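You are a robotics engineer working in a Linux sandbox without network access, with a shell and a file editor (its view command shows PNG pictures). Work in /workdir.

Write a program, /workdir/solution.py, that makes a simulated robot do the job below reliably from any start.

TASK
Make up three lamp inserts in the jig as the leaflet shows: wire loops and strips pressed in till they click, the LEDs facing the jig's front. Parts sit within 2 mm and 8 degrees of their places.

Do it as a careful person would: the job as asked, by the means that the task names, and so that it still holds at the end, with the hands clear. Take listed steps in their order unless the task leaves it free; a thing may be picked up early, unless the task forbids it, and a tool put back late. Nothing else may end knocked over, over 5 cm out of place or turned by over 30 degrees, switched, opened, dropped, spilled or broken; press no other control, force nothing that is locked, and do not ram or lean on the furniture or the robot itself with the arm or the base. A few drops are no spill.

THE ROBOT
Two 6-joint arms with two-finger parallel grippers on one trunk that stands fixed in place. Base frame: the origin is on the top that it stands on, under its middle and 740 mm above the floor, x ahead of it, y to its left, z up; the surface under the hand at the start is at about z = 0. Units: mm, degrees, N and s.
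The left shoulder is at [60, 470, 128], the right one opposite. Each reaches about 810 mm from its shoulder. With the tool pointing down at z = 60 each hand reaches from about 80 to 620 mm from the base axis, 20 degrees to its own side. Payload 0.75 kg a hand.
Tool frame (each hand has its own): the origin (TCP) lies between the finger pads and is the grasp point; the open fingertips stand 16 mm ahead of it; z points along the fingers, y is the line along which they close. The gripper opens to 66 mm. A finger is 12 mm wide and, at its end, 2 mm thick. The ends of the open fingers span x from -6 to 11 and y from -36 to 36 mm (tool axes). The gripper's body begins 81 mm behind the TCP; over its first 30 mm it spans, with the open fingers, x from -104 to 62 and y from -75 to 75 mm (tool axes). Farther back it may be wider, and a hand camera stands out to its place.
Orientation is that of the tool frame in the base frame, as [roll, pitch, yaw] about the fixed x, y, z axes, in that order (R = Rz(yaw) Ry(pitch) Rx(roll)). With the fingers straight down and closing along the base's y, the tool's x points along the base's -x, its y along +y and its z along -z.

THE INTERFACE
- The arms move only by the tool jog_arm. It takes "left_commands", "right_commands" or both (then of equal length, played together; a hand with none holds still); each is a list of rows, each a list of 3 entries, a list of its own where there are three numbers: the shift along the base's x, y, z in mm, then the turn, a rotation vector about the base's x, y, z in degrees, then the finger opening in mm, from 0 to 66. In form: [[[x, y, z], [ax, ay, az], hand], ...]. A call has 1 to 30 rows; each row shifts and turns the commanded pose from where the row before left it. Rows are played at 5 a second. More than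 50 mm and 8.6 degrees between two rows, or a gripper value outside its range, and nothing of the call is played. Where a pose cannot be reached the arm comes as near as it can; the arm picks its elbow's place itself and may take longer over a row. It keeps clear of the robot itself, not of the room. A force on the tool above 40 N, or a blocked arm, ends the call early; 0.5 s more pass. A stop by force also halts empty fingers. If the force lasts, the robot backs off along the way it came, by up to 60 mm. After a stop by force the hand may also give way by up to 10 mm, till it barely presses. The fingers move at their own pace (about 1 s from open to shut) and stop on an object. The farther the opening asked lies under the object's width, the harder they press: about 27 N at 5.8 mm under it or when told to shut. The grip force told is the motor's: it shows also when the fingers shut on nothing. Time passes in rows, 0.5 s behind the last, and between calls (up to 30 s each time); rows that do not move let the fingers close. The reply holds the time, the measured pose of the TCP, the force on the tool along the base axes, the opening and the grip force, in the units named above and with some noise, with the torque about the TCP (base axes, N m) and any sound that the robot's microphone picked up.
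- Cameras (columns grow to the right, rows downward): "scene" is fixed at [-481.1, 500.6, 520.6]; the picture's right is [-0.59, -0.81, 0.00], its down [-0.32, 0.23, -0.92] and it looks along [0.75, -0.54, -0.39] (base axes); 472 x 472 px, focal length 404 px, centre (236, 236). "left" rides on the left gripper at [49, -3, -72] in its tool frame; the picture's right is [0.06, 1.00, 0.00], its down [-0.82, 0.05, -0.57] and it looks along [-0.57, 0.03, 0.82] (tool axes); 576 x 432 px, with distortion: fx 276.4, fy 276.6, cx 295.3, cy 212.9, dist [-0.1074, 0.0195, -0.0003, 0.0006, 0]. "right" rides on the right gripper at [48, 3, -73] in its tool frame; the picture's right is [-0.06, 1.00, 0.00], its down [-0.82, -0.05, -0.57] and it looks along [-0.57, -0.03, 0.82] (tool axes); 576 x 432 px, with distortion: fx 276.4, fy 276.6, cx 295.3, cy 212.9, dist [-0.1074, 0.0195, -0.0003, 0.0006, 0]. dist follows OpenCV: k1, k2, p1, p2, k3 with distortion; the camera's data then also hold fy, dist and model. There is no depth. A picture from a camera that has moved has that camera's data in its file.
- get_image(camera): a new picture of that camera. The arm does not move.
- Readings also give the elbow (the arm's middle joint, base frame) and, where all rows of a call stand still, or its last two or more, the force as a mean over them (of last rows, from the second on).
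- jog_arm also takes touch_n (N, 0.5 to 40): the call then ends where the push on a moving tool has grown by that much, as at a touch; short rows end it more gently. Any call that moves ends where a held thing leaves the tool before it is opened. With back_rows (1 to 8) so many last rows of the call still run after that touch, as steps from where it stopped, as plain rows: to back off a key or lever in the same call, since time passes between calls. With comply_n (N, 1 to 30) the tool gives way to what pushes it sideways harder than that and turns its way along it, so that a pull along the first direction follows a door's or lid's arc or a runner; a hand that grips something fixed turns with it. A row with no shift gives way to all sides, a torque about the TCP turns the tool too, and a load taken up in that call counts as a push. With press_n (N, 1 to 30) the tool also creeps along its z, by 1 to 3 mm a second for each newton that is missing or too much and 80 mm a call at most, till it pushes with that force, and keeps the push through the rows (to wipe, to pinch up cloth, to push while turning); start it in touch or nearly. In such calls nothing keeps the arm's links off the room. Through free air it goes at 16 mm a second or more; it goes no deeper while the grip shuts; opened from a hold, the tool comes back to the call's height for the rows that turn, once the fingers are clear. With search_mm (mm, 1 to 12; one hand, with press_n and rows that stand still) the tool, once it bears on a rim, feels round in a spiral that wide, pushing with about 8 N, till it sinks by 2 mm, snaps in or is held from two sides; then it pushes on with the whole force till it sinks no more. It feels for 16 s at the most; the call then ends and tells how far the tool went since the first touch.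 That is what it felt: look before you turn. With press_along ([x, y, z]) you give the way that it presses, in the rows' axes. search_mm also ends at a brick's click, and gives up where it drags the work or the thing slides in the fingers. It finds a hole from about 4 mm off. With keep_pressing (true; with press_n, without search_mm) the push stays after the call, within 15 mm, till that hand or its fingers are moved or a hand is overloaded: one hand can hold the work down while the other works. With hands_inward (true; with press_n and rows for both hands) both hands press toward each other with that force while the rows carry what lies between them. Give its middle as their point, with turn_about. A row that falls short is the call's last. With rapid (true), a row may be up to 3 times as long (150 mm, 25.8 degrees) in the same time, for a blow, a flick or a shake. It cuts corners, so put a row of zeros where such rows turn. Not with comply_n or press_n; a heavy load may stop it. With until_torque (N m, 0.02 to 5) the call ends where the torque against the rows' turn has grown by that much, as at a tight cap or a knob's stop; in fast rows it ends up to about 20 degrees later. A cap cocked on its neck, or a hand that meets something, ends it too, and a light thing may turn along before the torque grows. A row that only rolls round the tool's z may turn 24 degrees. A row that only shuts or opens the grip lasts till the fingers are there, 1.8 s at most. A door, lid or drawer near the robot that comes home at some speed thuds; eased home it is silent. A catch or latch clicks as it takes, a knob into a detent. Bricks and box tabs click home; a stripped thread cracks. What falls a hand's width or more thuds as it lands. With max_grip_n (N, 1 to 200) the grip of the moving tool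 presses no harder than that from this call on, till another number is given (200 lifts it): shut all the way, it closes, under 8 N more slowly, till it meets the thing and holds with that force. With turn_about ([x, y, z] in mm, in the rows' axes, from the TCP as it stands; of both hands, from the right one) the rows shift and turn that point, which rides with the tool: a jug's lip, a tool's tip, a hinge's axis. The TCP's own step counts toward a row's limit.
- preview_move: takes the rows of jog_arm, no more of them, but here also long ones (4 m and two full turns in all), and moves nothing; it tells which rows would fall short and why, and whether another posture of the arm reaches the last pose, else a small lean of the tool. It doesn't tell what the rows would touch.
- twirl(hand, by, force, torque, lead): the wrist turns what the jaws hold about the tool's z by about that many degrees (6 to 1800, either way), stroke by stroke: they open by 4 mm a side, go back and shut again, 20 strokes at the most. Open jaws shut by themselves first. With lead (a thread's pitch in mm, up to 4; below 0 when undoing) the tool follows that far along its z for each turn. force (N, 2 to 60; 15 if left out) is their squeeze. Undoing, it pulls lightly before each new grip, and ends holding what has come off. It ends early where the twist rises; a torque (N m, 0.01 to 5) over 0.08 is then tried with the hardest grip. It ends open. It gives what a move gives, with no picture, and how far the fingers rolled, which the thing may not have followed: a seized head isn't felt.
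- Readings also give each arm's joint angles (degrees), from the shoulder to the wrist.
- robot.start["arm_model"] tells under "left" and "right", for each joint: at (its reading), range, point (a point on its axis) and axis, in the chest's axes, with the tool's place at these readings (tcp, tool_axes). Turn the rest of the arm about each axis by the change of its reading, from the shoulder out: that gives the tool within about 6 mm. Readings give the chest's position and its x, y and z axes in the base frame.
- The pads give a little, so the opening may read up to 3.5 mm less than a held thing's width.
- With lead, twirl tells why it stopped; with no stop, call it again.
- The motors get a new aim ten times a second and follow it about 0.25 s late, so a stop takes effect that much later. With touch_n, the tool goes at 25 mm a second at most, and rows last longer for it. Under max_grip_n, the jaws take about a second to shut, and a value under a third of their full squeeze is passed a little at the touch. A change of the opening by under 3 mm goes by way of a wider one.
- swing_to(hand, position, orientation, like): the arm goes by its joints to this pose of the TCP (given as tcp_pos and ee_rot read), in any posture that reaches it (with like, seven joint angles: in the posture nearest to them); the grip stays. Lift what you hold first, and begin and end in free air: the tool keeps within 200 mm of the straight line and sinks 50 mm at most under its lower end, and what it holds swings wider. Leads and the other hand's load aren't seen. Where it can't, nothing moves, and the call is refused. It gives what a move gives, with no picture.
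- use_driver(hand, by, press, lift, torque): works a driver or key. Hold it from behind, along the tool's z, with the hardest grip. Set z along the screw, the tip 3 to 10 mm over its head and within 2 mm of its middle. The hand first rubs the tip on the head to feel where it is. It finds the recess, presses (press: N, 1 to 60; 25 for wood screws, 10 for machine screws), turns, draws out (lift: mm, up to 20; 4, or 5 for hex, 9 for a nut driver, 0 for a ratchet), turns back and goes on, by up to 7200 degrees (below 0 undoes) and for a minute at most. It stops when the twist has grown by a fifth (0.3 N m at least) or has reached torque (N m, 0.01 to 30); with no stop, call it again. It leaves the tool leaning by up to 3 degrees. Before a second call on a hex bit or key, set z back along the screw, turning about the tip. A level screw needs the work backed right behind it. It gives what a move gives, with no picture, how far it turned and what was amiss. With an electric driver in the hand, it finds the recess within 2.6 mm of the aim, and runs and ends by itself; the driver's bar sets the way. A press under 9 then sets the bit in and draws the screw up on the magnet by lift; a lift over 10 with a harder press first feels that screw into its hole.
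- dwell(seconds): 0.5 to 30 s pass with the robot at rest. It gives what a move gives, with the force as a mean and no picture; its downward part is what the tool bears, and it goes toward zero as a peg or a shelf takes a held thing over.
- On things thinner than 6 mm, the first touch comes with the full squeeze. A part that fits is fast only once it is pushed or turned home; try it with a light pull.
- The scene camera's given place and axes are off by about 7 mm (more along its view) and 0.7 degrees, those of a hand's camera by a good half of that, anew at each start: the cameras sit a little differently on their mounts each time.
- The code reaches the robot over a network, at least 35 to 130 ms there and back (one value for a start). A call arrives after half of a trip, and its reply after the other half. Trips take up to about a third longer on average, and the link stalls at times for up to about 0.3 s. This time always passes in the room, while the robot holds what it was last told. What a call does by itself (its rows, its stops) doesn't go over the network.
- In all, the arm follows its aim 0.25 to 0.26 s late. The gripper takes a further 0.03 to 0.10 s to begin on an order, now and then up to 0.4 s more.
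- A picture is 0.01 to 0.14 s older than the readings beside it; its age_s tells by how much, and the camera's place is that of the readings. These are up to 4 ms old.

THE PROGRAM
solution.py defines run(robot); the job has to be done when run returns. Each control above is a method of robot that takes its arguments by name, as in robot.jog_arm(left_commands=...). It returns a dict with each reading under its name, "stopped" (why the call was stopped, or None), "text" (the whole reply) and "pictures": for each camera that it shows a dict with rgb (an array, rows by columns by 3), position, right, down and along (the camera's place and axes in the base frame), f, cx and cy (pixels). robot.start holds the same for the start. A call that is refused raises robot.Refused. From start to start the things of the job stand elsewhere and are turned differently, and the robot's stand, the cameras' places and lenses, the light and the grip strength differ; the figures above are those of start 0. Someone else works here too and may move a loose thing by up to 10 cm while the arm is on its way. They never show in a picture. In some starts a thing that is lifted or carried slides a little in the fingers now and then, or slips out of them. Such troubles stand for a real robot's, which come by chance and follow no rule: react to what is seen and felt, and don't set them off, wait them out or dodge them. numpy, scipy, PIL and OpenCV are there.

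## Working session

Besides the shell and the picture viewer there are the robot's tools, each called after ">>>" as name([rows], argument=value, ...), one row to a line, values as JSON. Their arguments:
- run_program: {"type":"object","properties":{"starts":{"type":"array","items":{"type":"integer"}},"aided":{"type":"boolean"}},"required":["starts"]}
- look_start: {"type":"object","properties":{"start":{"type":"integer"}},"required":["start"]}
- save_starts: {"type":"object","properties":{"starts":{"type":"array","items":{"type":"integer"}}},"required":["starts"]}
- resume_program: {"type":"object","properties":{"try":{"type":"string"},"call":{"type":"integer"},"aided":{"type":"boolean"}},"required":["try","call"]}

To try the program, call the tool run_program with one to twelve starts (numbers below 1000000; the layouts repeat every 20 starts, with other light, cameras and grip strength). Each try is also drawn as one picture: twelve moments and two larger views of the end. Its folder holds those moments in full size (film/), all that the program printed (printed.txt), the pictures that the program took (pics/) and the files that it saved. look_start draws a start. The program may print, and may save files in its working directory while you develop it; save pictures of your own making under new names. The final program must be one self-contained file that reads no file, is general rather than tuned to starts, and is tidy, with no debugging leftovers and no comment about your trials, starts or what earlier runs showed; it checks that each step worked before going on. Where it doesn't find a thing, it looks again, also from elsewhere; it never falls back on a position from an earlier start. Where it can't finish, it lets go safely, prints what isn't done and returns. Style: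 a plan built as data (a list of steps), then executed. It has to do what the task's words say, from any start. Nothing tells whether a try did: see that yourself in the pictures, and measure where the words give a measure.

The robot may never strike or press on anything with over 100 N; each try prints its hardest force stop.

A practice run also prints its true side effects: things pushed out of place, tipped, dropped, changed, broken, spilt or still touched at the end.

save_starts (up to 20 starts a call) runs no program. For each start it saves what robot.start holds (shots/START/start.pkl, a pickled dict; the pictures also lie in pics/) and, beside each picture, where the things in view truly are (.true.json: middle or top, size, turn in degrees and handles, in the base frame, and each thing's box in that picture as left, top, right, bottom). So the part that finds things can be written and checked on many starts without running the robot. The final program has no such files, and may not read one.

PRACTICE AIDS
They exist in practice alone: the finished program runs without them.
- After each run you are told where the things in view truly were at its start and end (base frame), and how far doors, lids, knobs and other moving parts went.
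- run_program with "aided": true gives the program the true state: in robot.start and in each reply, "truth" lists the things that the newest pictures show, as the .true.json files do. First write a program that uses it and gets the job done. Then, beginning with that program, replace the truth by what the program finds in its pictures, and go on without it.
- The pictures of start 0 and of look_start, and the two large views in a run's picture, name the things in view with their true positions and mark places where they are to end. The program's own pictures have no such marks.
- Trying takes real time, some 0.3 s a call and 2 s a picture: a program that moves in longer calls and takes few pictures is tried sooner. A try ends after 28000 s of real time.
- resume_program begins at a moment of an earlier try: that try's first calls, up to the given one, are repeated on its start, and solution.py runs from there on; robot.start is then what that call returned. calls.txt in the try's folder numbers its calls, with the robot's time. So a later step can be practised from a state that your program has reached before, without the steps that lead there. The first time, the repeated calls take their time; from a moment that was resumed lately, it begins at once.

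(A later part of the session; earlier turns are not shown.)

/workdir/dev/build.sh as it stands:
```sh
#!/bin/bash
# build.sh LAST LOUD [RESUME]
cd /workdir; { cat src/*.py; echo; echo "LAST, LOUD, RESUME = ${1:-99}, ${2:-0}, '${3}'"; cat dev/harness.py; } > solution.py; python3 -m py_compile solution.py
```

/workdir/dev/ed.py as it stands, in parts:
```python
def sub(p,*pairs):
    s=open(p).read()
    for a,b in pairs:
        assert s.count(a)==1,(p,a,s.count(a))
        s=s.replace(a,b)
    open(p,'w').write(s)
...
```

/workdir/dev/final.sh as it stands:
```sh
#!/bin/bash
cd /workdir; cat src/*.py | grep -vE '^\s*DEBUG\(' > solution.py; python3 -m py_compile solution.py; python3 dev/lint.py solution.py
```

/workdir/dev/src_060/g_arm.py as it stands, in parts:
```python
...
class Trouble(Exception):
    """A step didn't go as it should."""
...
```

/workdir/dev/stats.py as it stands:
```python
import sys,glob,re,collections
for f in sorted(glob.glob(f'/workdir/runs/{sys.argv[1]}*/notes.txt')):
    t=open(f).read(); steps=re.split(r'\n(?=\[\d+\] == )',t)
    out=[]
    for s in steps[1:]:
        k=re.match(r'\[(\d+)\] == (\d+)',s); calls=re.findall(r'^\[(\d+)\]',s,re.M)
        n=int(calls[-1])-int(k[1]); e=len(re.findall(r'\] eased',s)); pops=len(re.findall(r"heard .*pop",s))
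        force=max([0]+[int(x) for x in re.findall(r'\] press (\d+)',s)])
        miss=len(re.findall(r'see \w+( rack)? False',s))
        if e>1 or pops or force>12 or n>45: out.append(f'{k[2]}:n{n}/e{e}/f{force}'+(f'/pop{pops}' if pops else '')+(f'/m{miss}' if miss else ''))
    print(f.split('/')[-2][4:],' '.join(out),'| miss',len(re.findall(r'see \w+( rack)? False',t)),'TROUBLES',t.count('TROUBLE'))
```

View /workdir/runs/061_start140/film.png

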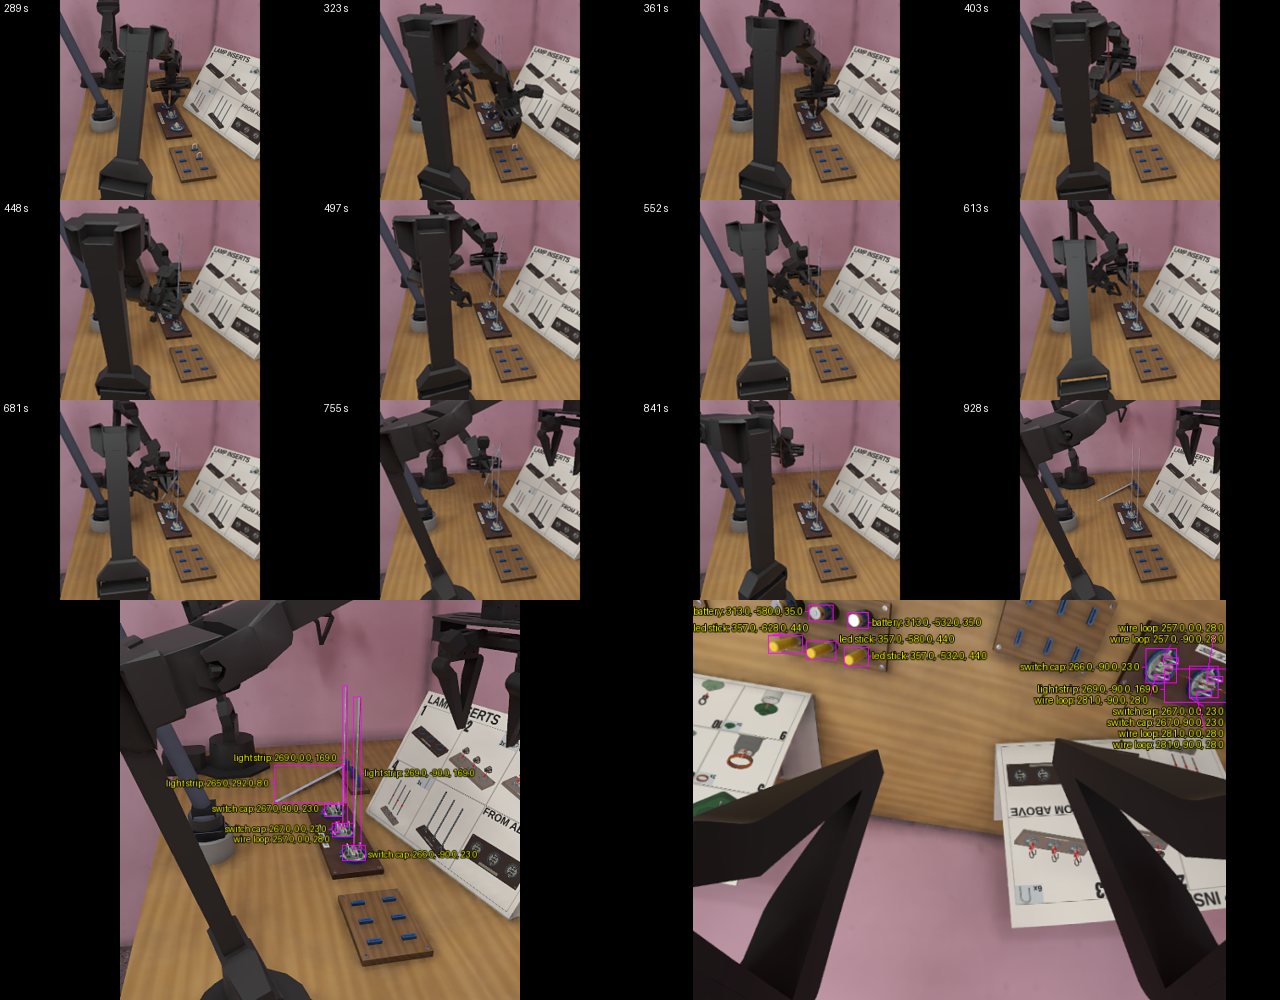

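```bash
cd /workdir; grep -h "heard" runs/03[678]_*/notes.txt runs/048*/notes.txt | awk '{print $3,$4,$5,$6,$7,$8,$9}' | sort | uniq -c; grep -n "heard thud" runs/0[345]*/notes.txt runs/061*/notes.txt | cut -c1-120; sed -n 1,135p src/g_arm.py; grep -n "def strip_shape" -A22 src/b_shapes_parts.py
```

```text
  10673 None None     
   4381 None None None    
      1 None stopped in row 1 (left hand):
      1 None stopped in row 10 (left hand):
      4 pop None     
    363 snap None     
runs/033_start84/notes.txt:179:[91] heard thud None
runs/033_start86/notes.txt:44:[29] heard thud None
runs/033_start89/notes.txt:131:[68] heard thud None
runs/033_start91/notes.txt:212:[100] heard thud None
runs/034_start84/notes.txt:181:[91] heard thud, thud None
runs/035_start84/notes.txt:125:[67] heard thud None
runs/035_start91/notes.txt:226:[110] heard thud None
runs/049_start150/notes.txt:2773:[1117] heard thud None
runs/061_start140/notes.txt:650:[453] heard thud None


# ---------------------------------------------------------------- moving an arm

SIGNS = {"left": np.array([-1, 1, 1, -1, 1, -1]), "right": np.ones(6)}
SCATTER = np.array([0.1, 0.1, 0.16, 0.1, 0.1, 0.0])
SAG = np.array([0, 0.12, 0.16, 0.19, 0, 0])
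STIFFNESS = np.array([0.75, 4.6, 3.96, 0.175, 0.65, 0.18])
MOST_BIAS = np.array([0.5, 0.8, 1.3, 0.7, 0.6, 0.6])
WIDE, TIP = 66.0, np.array([3.65, 0.0, 16.0])
JOINT_SETS = np.array(list(itertools.product((0, 1), repeat=6)))[1:]


class Trouble(Exception):
    """A step didn't go as it should."""


class Cramped(Trouble):
    """There is no room for a move."""


class Missing(Trouble):
    """A search for a part has been in vain."""


def tool_in(reply, side):
    return pose(reply[side + "_tcp_pos"], Rotation.from_euler("xyz", reply[side + "_ee_rot"], degrees=True).as_matrix())


def joints_in(reply, side):
    """The joint angles that agree best with the told angles and the told pose, which are both rounded."""
    told = np.delete(reply[side + "_joint angles"], 2) * SIGNS[side]
    tool, rough, weights = tool_in(reply, side), forward(side, told), np.repeat([20.0, 15.0], 3)
    effect = jacobian(side, told) * weights[:, None]
    off = np.r_[tool[:3, 3] - rough[:3, 3], turn_of(tool[:3, :3] @ rough[:3, :3].T)] * weights
    return told + np.linalg.solve(effect.T @ effect + 900 * np.eye(6), effect.T @ off)


class Posture:
    """An arm at one moment. `read` holds the joint angles that the motors tell, `joints` those taken for true."""

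    def __init__(self, belief, side, depends, read):
        self.belief, self.side, self.depends = belief, side, depends
        self.note(read)

    def note(self, read):
        self.read, self.levers = read, jacobian(self.side, read)[2]

    def offsets(self, levers):
        constant, sag = self.belief.mean[self.depends].reshape(2, 6)
        return constant + sag * levers

    def as_read(self, joints):
        return joints - self.offsets(jacobian(self.side, joints)[2])

    @property
    def joints(self):
        return self.read + self.offsets(self.levers)

    @property
    def at(self):
        return forward(self.side, self.joints)


class Arm(Posture):
    """One arm. Each joint comes to rest `droop` degrees short of its aim, give or take the `play` of its friction.

    To the list `sounds` it adds 1 for each part that is heard to click in, and -1 for each that pops out.
    The set `adrift` names the arms whose aims aren't known, since a stop of one changes those of both.
    """

    def __init__(self, robot, belief, sounds, adrift, side):
        super().__init__(belief, side, belief.add([1.2] * 6 + [0, 0.03, 0.04, 0.08, 0.08, 0]), joints_in(robot.start, side))
        self.robot, self.sounds, self.adrift = robot, sounds, adrift
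        self.opening, self.bias, self.grasp = WIDE, np.zeros(6), None
        self.take(robot.start)
        self.aim, self.last_look, self.sent = self.read, self.read, None
        mount = inv(tool_in(robot.start, side)) @ View(robot.start["pictures"][side]).read
        self.camera = Frame(belief, mount, (5, 5, 5, 0.4, 0.4, 0.4), self)
        self.pinch = Frame(belief, pose(TIP), np.zeros(6), self)

    @property
    def play(self):
        return np.array([0.28, 0.1 + 0.06 * abs(self.levers[1]), 0.44, 0.15, 0.11, 0.2])

    @property
    def droop(self):
        return self.bias + SAG * self.levers

    def note_droop(self, sense, gain):
        """Learns from the last move, in which each joint went up (1), down (-1) or stayed (0)."""
        lead = self.aim - self.read - self.droop
        lead = lead - np.where(sense == 0, np.clip(lead, -self.play, self.play), sense * self.play)
        self.bias = np.clip(self.bias + gain * lead, -MOST_BIAS, MOST_BIAS)

    def take(self, reply):
        DEBUG(9, "heard None None", setattr(self, "reply", reply))
        self.note(joints_in(reply, self.side))
        self.width = reply[self.side + "_gripper_width"]
        self.sounds += [-1 if sound == "pop" else 1 for sound in re.findall("snap|click|pop", str(reply.get("heard")))]
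        DEBUG(1 if reply.get("heard") or reply["stopped"] else 9, "heard", reply.get("heard"), reply["stopped"])
        if reply["stopped"] or "out of reach" in reply["text"]:
            self.aim = self.read + self.droop
            self.adrift.update(SHOULDER)
            raise Trouble(f"the {self.side} arm was stopped: {reply['stopped'] or 'out of reach'}")

    def call(self, control, **arguments):
        try:
            return getattr(self.robot, control)(**arguments)
        except self.robot.Refused as refusal:
            raise Trouble(f"{control} was refused: {refusal}") from None

    def steady(self):
        """Gives an arm that is adrift its aim anew."""
        if self.side in self.adrift:
            self.adrift.remove(self.side)
            self.sent, tool = forward(self.side, self.read), forward(self.side, self.aim)
            angles = Rotation.from_matrix(tool[:3, :3]).as_euler("xyz", degrees=True)
            with contextlib.suppress(self.robot.Refused):
                reply = self.robot.swing_to(hand=self.side, position=tool[:3, 3].tolist(), orientation=angles.tolist(),
                                            like=np.insert(self.aim * SIGNS[self.side], 2, 0).tolist())
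                self.sent = tool
                self.take(reply)

    def send(self, aims):
        """Plays one row for each of these joint aims. The robot rounds rows, so each makes up for the last one's rounding."""
        self.steady()
        for first in range(0, len(aims), 30):
            part, rows, sent = np.array(aims[first:first + 30]), [], self.sent
            for tool in forward(self.side, part):
                shift, spin = np.round((tool - sent)[:3, 3], 1), np.round(turn_of(tool[:3, :3] @ sent[:3, :3].T), 2)
                sent = pose(sent[:3, 3] + shift, turn(spin) @ sent[:3, :3])
                rows.append([shift.tolist(), spin.tolist(), float(self.opening)])
            reply = self.call("jog_arm", **{self.side + "_commands": rows})
            self.aim, self.sent = part[-1], sent
44:def strip_shape():
45-    """Origin in the middle of the lower end, z up, the LEDs toward x."""
46-    shape, heights = Shape(100), np.linspace(0, STRIP_LENGTH, 25)[:, None] * Z
47-    edges = [corner + heights for corner in centred(0, 0, 0.5, 5, 0)]
48-    for first, second, colour in zip(edges, np.roll(edges, -1, 0), (RUST, STEEL, RUST, RUST)):
49-        shape.strip(second, first, colour, 8)
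50-    face = pose(X * 0.7, turn(Y * 90))
51-    shape.add(apply(face, [centred(-15.3, y, 1.0, 1.0, 0) for y in (2.5, -2.5)]), (150, 125, 110))
52-    shape.add(apply(face, [centred(-25.8, -0.8, 2.2, 0.9, 0), centred(-25.8, 2.8, 2.2, 0.6, 0)]), (70, 70, 80))
53-    return shape.add(apply(face, [centred(-z, 0, 1.7, 1.6, 0) for z in np.arange(50, 280, 28.0)]), (175, 170, 120))
54-
55-
56-def ring_shape():
57-    """Origin in the middle, on the plate; the gap is toward x."""
58-    def outline(radius, z):
59-        line = circle(radius, z, 17, 10, 350)
60-        line[[0, -1], 1] = 3.84, -3.84
61-        return line
62-
63-    lines = [outline(*corner) for corner in ((27.2, 0), (27.2, 6.48), (23.53, 6.48), (21.59, 4.04), (21.59, 0))]
64-    ring = Shape()
65-    for outer, inner, colour, patches in zip(lines, lines[1:], (NAVY, BLUE, BLUE, NAVY), (4, 2, 6, 4)):
66-        ring.strip(outer, inner, colour, patches)
```

```bash
cd /workdir; awk -F'[][]' '$2>=625' runs/061_start140/notes.txt | grep -v "press\|eased\|lower\|dq\|step\|see jig\|settled\|heard None\|see cap" | cut -c1-200 | tail -42; sed -n 135,232p src/g_arm.py
```

```text
[625] vantage 290.00 7.21 45.67 70.00 0.00 12.00 [30.] [132.75   2.61  86.01 -69.82 102.45  93.09]
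[627] regain 0.80 0.06 [  0.    -5.96 -37.42  -6.8   -0.    -0.  ]
[627] vantage 240.00 16.79 60.90 60.00 0.00 12.00 [30.] [119.06 -13.85  94.35 -57.41  81.26  73.64]
[629] regain 0.80 0.20 [-0.   35.81 36.71 10.    0.    0.  ]
[629] vantage 240.00 16.53 150.07 60.00 0.00 12.00 [30.] [ 38.69   9.23  67.58  61.62 101.93 -81.53]
[631] regain 0.80 0.23 [  -0.     25.26 -117.1     2.      0.     -0.  ]
[631] meeting 16.29 right [150.   0. 150.] 165.00 [  0.01   1.    -0.05   0.73  -1.63 147.68]
[633]   see strip True 0.71 inn [ 0.26 -1.09 -2.64 -0.42  0.1  -1.7 ] prior [1.13 8.1  5.62 3.85 2.05 4.05] noise [ 0.26  1.97 30.02  2.56  0.61  0.85]
[635]   see strip True 0.59 inn [-4.21  1.3   2.56 -1.31  0.9  -0.78] prior [11.4   7.24 12.39  2.83  2.6   2.65] noise [1.99 3.46 1.09 5.   2.99 1.7 ]
[637]   see strip True 0.37 inn [ 0.63 -2.18  0.39  0.1  -0.23 -0.  ] prior [3.73 5.02 6.06 2.27 1.28 1.28] noise [ 1.62  7.1  30.02  8.57  0.74 18.43]
[639]   see strip True 0.40 inn [-0.32 -1.59 -0.21  0.2  -0.5  -0.21] prior [0.75 3.78 5.35 1.86 0.64 1.26] noise [ 0.37  4.68 30.02  5.04  0.71  2.77]
[641] shut 0.80 20.80 [ 0.69 -0.23 -0.22  0.17 -0.26  0.16]
[643] meeting 5.43 left [200.  70.  70.] 150.00 [-0.   -0.95 -0.31  0.   -2.88 38.52]
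[647]   see strip True 0.78 inn [-0.04 -1.77 11.12  0.86 -0.15 -0.16] prior [0.45 2.34 6.03 2.5  0.61 0.6 ] noise [ 0.51  3.62 30.    4.7   0.71  5.43]
[649]   see strip True 0.50 inn [-4.98  0.07 24.81  0.88  0.96 -0.25] prior [ 7.37  8.12 14.21  3.32  1.99  2.3 ] noise [5.34 5.65 0.96 5.73 5.4  6.98]
[651]   see strip True 0.69 inn [-0.59  2.15  0.35 -0.37 -0.38  0.83] prior [5.94 5.7  5.3  2.12 1.69 1.87] noise [ 0.78  5.83 30.03  6.7   0.84  8.13]
[653]   see strip True 0.64 inn [ 0.29  0.47 -0.04 -0.3  -0.11  0.65] prior [0.63 3.7  4.44 1.61 0.72 1.71] noise [ 0.73  4.97 30.02  5.52  0.77  7.78]
[655] shut 0.80 21.00 [-0.82  0.74 -0.2   0.04  0.03  0.22]
[659]   see strip True 0.77 inn [-0.16  2.23 25.15  3.9   0.01  0.03] prior [0.72 3.58 6.12 3.2  0.64 0.64] noise [ 0.7   4.57 30.01  5.35  0.75  7.64]
[659]   see strip rack True 0.74 inn [ 1.05  0.44  0.26  0.04 -0.01 -0.07] prior [1.64 1.95 1.76 0.32 0.44 0.35] noise [ 2.55 13.71  6.    2.32  3.74  2.77]
[659] doubt True True [1.   3.35 6.15 2.73 0.47 0.69] pinch [-0.05  0.01  0.03  0.   -0.73  0.12]
[660]   see strip True 0.80 inn [-0.06  2.92 23.58  4.15 -0.08 -0.11] prior [0.52 5.96 6.4  5.23 0.5  0.77] noise [ 0.48  3.75 30.01  4.74  0.74  4.93]
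[660]   see strip rack False 0.00 inn [0. 0. 0. 0. 0. 0.] prior [1.46 1.79 1.56 0.28 0.42 0.34] noise [100.   104.56 102.3  103.11 103.11 103.11]
[660]   see strip rack False 0.00 inn [0. 0. 0. 0. 0. 0.] prior [2.97 2.38 2.47 0.49 0.66 0.57] noise [100.   104.56 102.3  103.11 103.11 103.11]
[660] doubt True False [1.41 3.57 6.46 3.18 0.48 0.83] pinch [-0.28  0.02  0.21  0.02 -3.21  0.15]
[660] spot 1.00 24.74
[662]   see strip True 0.69 inn [  0.14   2.12 -32.28   0.66  -0.19  -0.25] prior [0.19 3.1  6.26 3.17 0.25 0.75] noise [ 0.57  7.32 30.08 10.45  0.8   5.41]
[671]   see strip True 0.32 inn [12.22 -2.28 -0.51  0.33 -0.14  7.96] prior [3.41 3.58 1.92 0.5  0.54 3.03] noise [ 5.62 28.06 30.12 30.86  6.21  4.22]
            self.aim, self.sent = part[-1], sent
            self.take(reply)

    def follow(self, path, pace=1.0):
        """Goes along a path of true joint angles that begins where the arm is, starting and ending gently."""
        path = between(path, 3.0)
        goal = self.as_read(path[-1]) + self.bias + SAG * jacobian(self.side, path[-1])[2]
        shift = np.linspace(self.read + self.droop - path[0], goal - path[-1], len(path))
        play, aims = self.play, [self.aim]
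        slack = np.clip(self.aim - self.read - self.droop, -play, play)
        for step, target in zip(np.diff(path, axis=0), (path + shift)[1:]):
            slack = np.clip(slack + 6 * step, -play, play)
            aims.append(target + slack)
        tools = forward(self.side, np.array(aims))
        shifts = np.linalg.norm(np.diff(tools[:, :3, 3], axis=0), axis=1)
        turns = np.linalg.norm(np.diff(tools[:, :3, :3], axis=0), axis=(1, 2)) * np.degrees(1) / np.sqrt(2)
        gone = np.r_[0, np.cumsum(np.maximum(shifts / 44, turns / 8) / pace + 1e-9)]
        speeds = np.ones(2) * 0.35
        while speeds.sum() < gone[-1]:
            count = np.arange(1, len(speeds) + 2)
            speeds = np.minimum(1, 0.35 * np.minimum(count, count[::-1]))
        marks = np.cumsum(speeds) * gone[-1] / speeds.sum()
        aims = np.stack([np.interp(marks, gone, angles) for angles in np.transpose(aims)], 1)
        self.arrive(aims, slack)
        self.note_droop(np.sign(slack) * (np.abs(path[-1] - path[max(len(path) - 10, 0)]) > 3 * play), 0.5)

    def arrive(self, aims, slack):
        """The robot ignores a very small change of its aim, so the last row is made to roll the tool a little."""
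        aims, sense = np.array(aims), 1 if slack[5] >= 0 else -1
        aims[-1, 5] += sense * self.play[5] - slack[5]
        aims[-2, 5] = aims[-1, 5] - sense * max(1.3, sense * (aims[-1, 5] - aims[-2, 5]))
        self.send(aims)

    def glide(self, tool, pace=0.4):
        """Goes straight to a pose of the tool."""
        here = self.at
        shift, spin = tool[:3, 3] - here[:3, 3], turn_of(tool[:3, :3] @ here[:3, :3].T)
        tools = [pose(here[:3, 3] + shift * share, turn(spin * share) @ here[:3, :3]) for share in np.linspace(0, 1, 9)]
        path = inverse(self.side, np.array(tools))
        if in_range(path).min() < min(in_range(path[0]), 0) - 4 or np.abs(np.diff(path, axis=0)).max() > 25:
            raise Trouble(f"the {self.side} arm can't go straight on")
        self.follow(path, pace)

    def error(self, tool, point):
        here = self.at
        return np.r_[apply(tool, point) - apply(here, point), turn_of(tool[:3, :3] @ here[:3, :3].T)]

    def advance(self, steps, free=True):
        """Turns the joints by small angles. Those that are to stay are aimed at the middle of their play."""
        before, slack = self.read, np.sign(steps) * self.play
        aim = self.read + self.droop + steps + slack
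        self.arrive([(self.aim + aim) / 2, aim], slack)
        if free:
            self.note_droop(np.sign(self.read - before) * (np.abs(self.read - before) > 0.08), 0.3)
        DEBUG(2, "      dq", steps, "got", self.read - before, "bias", self.bias)

    def steps_for(self, move, point, tolerance):
        """Joint turns for a small move of a point of the tool. Each joint that turns adds scatter, so few do."""
        effect = jacobian(self.side, self.joints, point) / tolerance[:, None]
        wanted, effects = move / tolerance, effect * JOINT_SETS[:, None]
        steps = np.linalg.solve(effects.transpose(0, 2, 1) @ effects + 0.05 * np.eye(6), (wanted @ effects)[..., None])[..., 0]
        scatter = SCATTER * JOINT_SETS * np.linalg.norm(effect, axis=0)
        return steps[np.argmin(np.square(steps @ effect.T - wanted).sum(1) + 0.6 * np.square(scatter).sum(1))]

    def shoulder_turn(self, joints, point, height):
        """The turn of the shoulder alone that raises a point of the tool by that much."""
        return np.eye(6)[1] * height / jacobian(self.side, joints, point)[2, 1]

    def settle(self, tool, point, tolerance, tries=8):
        """Brings a point of the tool to where it is in that pose, unless something is in the way."""
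        if norm(self.error(tool, point)[:3]) > 12:
            self.glide(tool, 0.3)
        bias, gaps = self.bias, []
        while np.abs((off := self.error(tool, point)) / tolerance).max() > 1 and len(gaps) < tries:
            DEBUG(2, "    step", off)
            gaps.append(norm(off[:3]))
            if len(gaps) > 3 and min(gaps[-4:]) > max(3.5, 0.75 * gaps[-4]):
                self.bias = bias
                raise Trouble(f"something is in the {self.side} hand's way")
            self.advance(self.steps_for(off, point, tolerance))
        DEBUG(2, "   settled", off, len(gaps))

    def push(self, steps, force, point):
        """Turns the joints by small angles and has a point of the tool push with about that force beyond."""
        bearing = np.degrees(force @ jacobian(self.side, self.joints, point)[:3]) / 1000 / STIFFNESS
        slack = np.sign(steps) * self.play
        aim = self.read + self.droop + steps + slack + bearing
        self.arrive([(self.aim + aim) / 2, aim], slack)

    def set_opening(self, opening):
        self.opening = opening
        self.send([self.aim])

    def photo(self):
        self.steady()
        return Photo(self, self.call("get_image", camera=self.side)["pictures"][self.side])
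```

```bash
cd /workdir; cat > /tmp/e.py <<'EOF'
exec(open('/workdir/dev/ed.py').read())
sub('src/g_arm.py',
 ('''            raise Trouble(f"the {self.side} arm was stopped: {reply['stopped'] or 'out of reach'}")
''', '''            raise Trouble(f"the {self.side} arm was stopped: {reply['stopped'] or 'out of reach'}")
        if "thud" in str(reply.get("heard")):
            raise Trouble("something was heard to fall")
'''))
EOF
python3 /tmp/e.py; grep -n "heard thud" -B3 -A6 runs/035_start84/notes.txt runs/033_start89/notes.txt | cut -c1-170; grep -n "self.take(\|\.take(" src/*.py; python3 dev/stats.py 048 | head -30
```

```text
runs/035_start84/notes.txt-122-[65] heard None None
runs/035_start84/notes.txt-123-[66] heard None None
runs/035_start84/notes.txt-124-[66] DROP from [260.81 444.73  99.07] tilt 6.67 jig [270.69 148.81]
runs/035_start84/notes.txt:125:[67] heard thud None
runs/035_start84/notes.txt-126-[68] heard None None
runs/035_start84/notes.txt-127-[68] TROUBLE dropped for practice
runs/035_start84/notes.txt-128-[68] == 2 cap in the left ring wall 122
runs/035_start84/notes.txt-129-[68] vantage 280.00 65.00 2.96 0.00 0.00 25.00 [30.] [-27.62 -33.32 130.06   0.    83.26 -87.62]
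runs/035_start84/notes.txt-130-[69] heard None None
runs/035_start84/notes.txt-131-[70]   see jig False 0.00 inn [0. 0. 0. 0. 0. 0.] prior [8.44 5.8  5.86 0.9  1.05 1.32] noise [101.58 111.29 117.18 103.11 103.11 103.11]
--
runs/033_start89/notes.txt-128-[66] heard None None
runs/033_start89/notes.txt-129-[67] heard None None
runs/033_start89/notes.txt-130-[67] DROP from [490.89 220.59 243.7 ] tilt 34.44 jig [270.7 103. ]
runs/033_start89/notes.txt:131:[68] heard thud None
runs/033_start89/notes.txt-132-[69] heard None None
runs/033_start89/notes.txt-133-[69] TROUBLE dropped for practice
runs/033_start89/notes.txt-134-[69] == 2 cap in the left ring wall 196
runs/033_start89/notes.txt-135-[69] vantage 280.00 68.00 0.02 10.00 0.00 12.00 [30.] [-29.04  12.91  81.03  -0.17  76.06   0.99]
runs/033_start89/notes.txt-136-[70] heard None None
runs/033_start89/notes.txt-137-[71]   see jig False 0.00 inn [0. 0. 0. 0. 0. 0.] prior [7.47 7.77 4.89 1.   1.08 1.17] noise [105.36 108.77 118.13 103.11 103.11 103.11]
src/g_arm.py:76:        self.take(robot.start)
src/g_arm.py:125:                self.take(reply)
src/g_arm.py:138:            self.take(reply)
start105 2:n31/e2/f6 | miss 2 TROUBLES 0
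start129  | miss 0 TROUBLES 0
start147 9:n49/e1/f3/m9 | miss 11 TROUBLES 0
start77  | miss 3 TROUBLES 0
```

```bash
cd /workdir; dev/final.sh; cp -r src dev/src_062; dev/build.sh 99 0
```

```text
unused local votes total
unused local ready bench
2300 lines False
```

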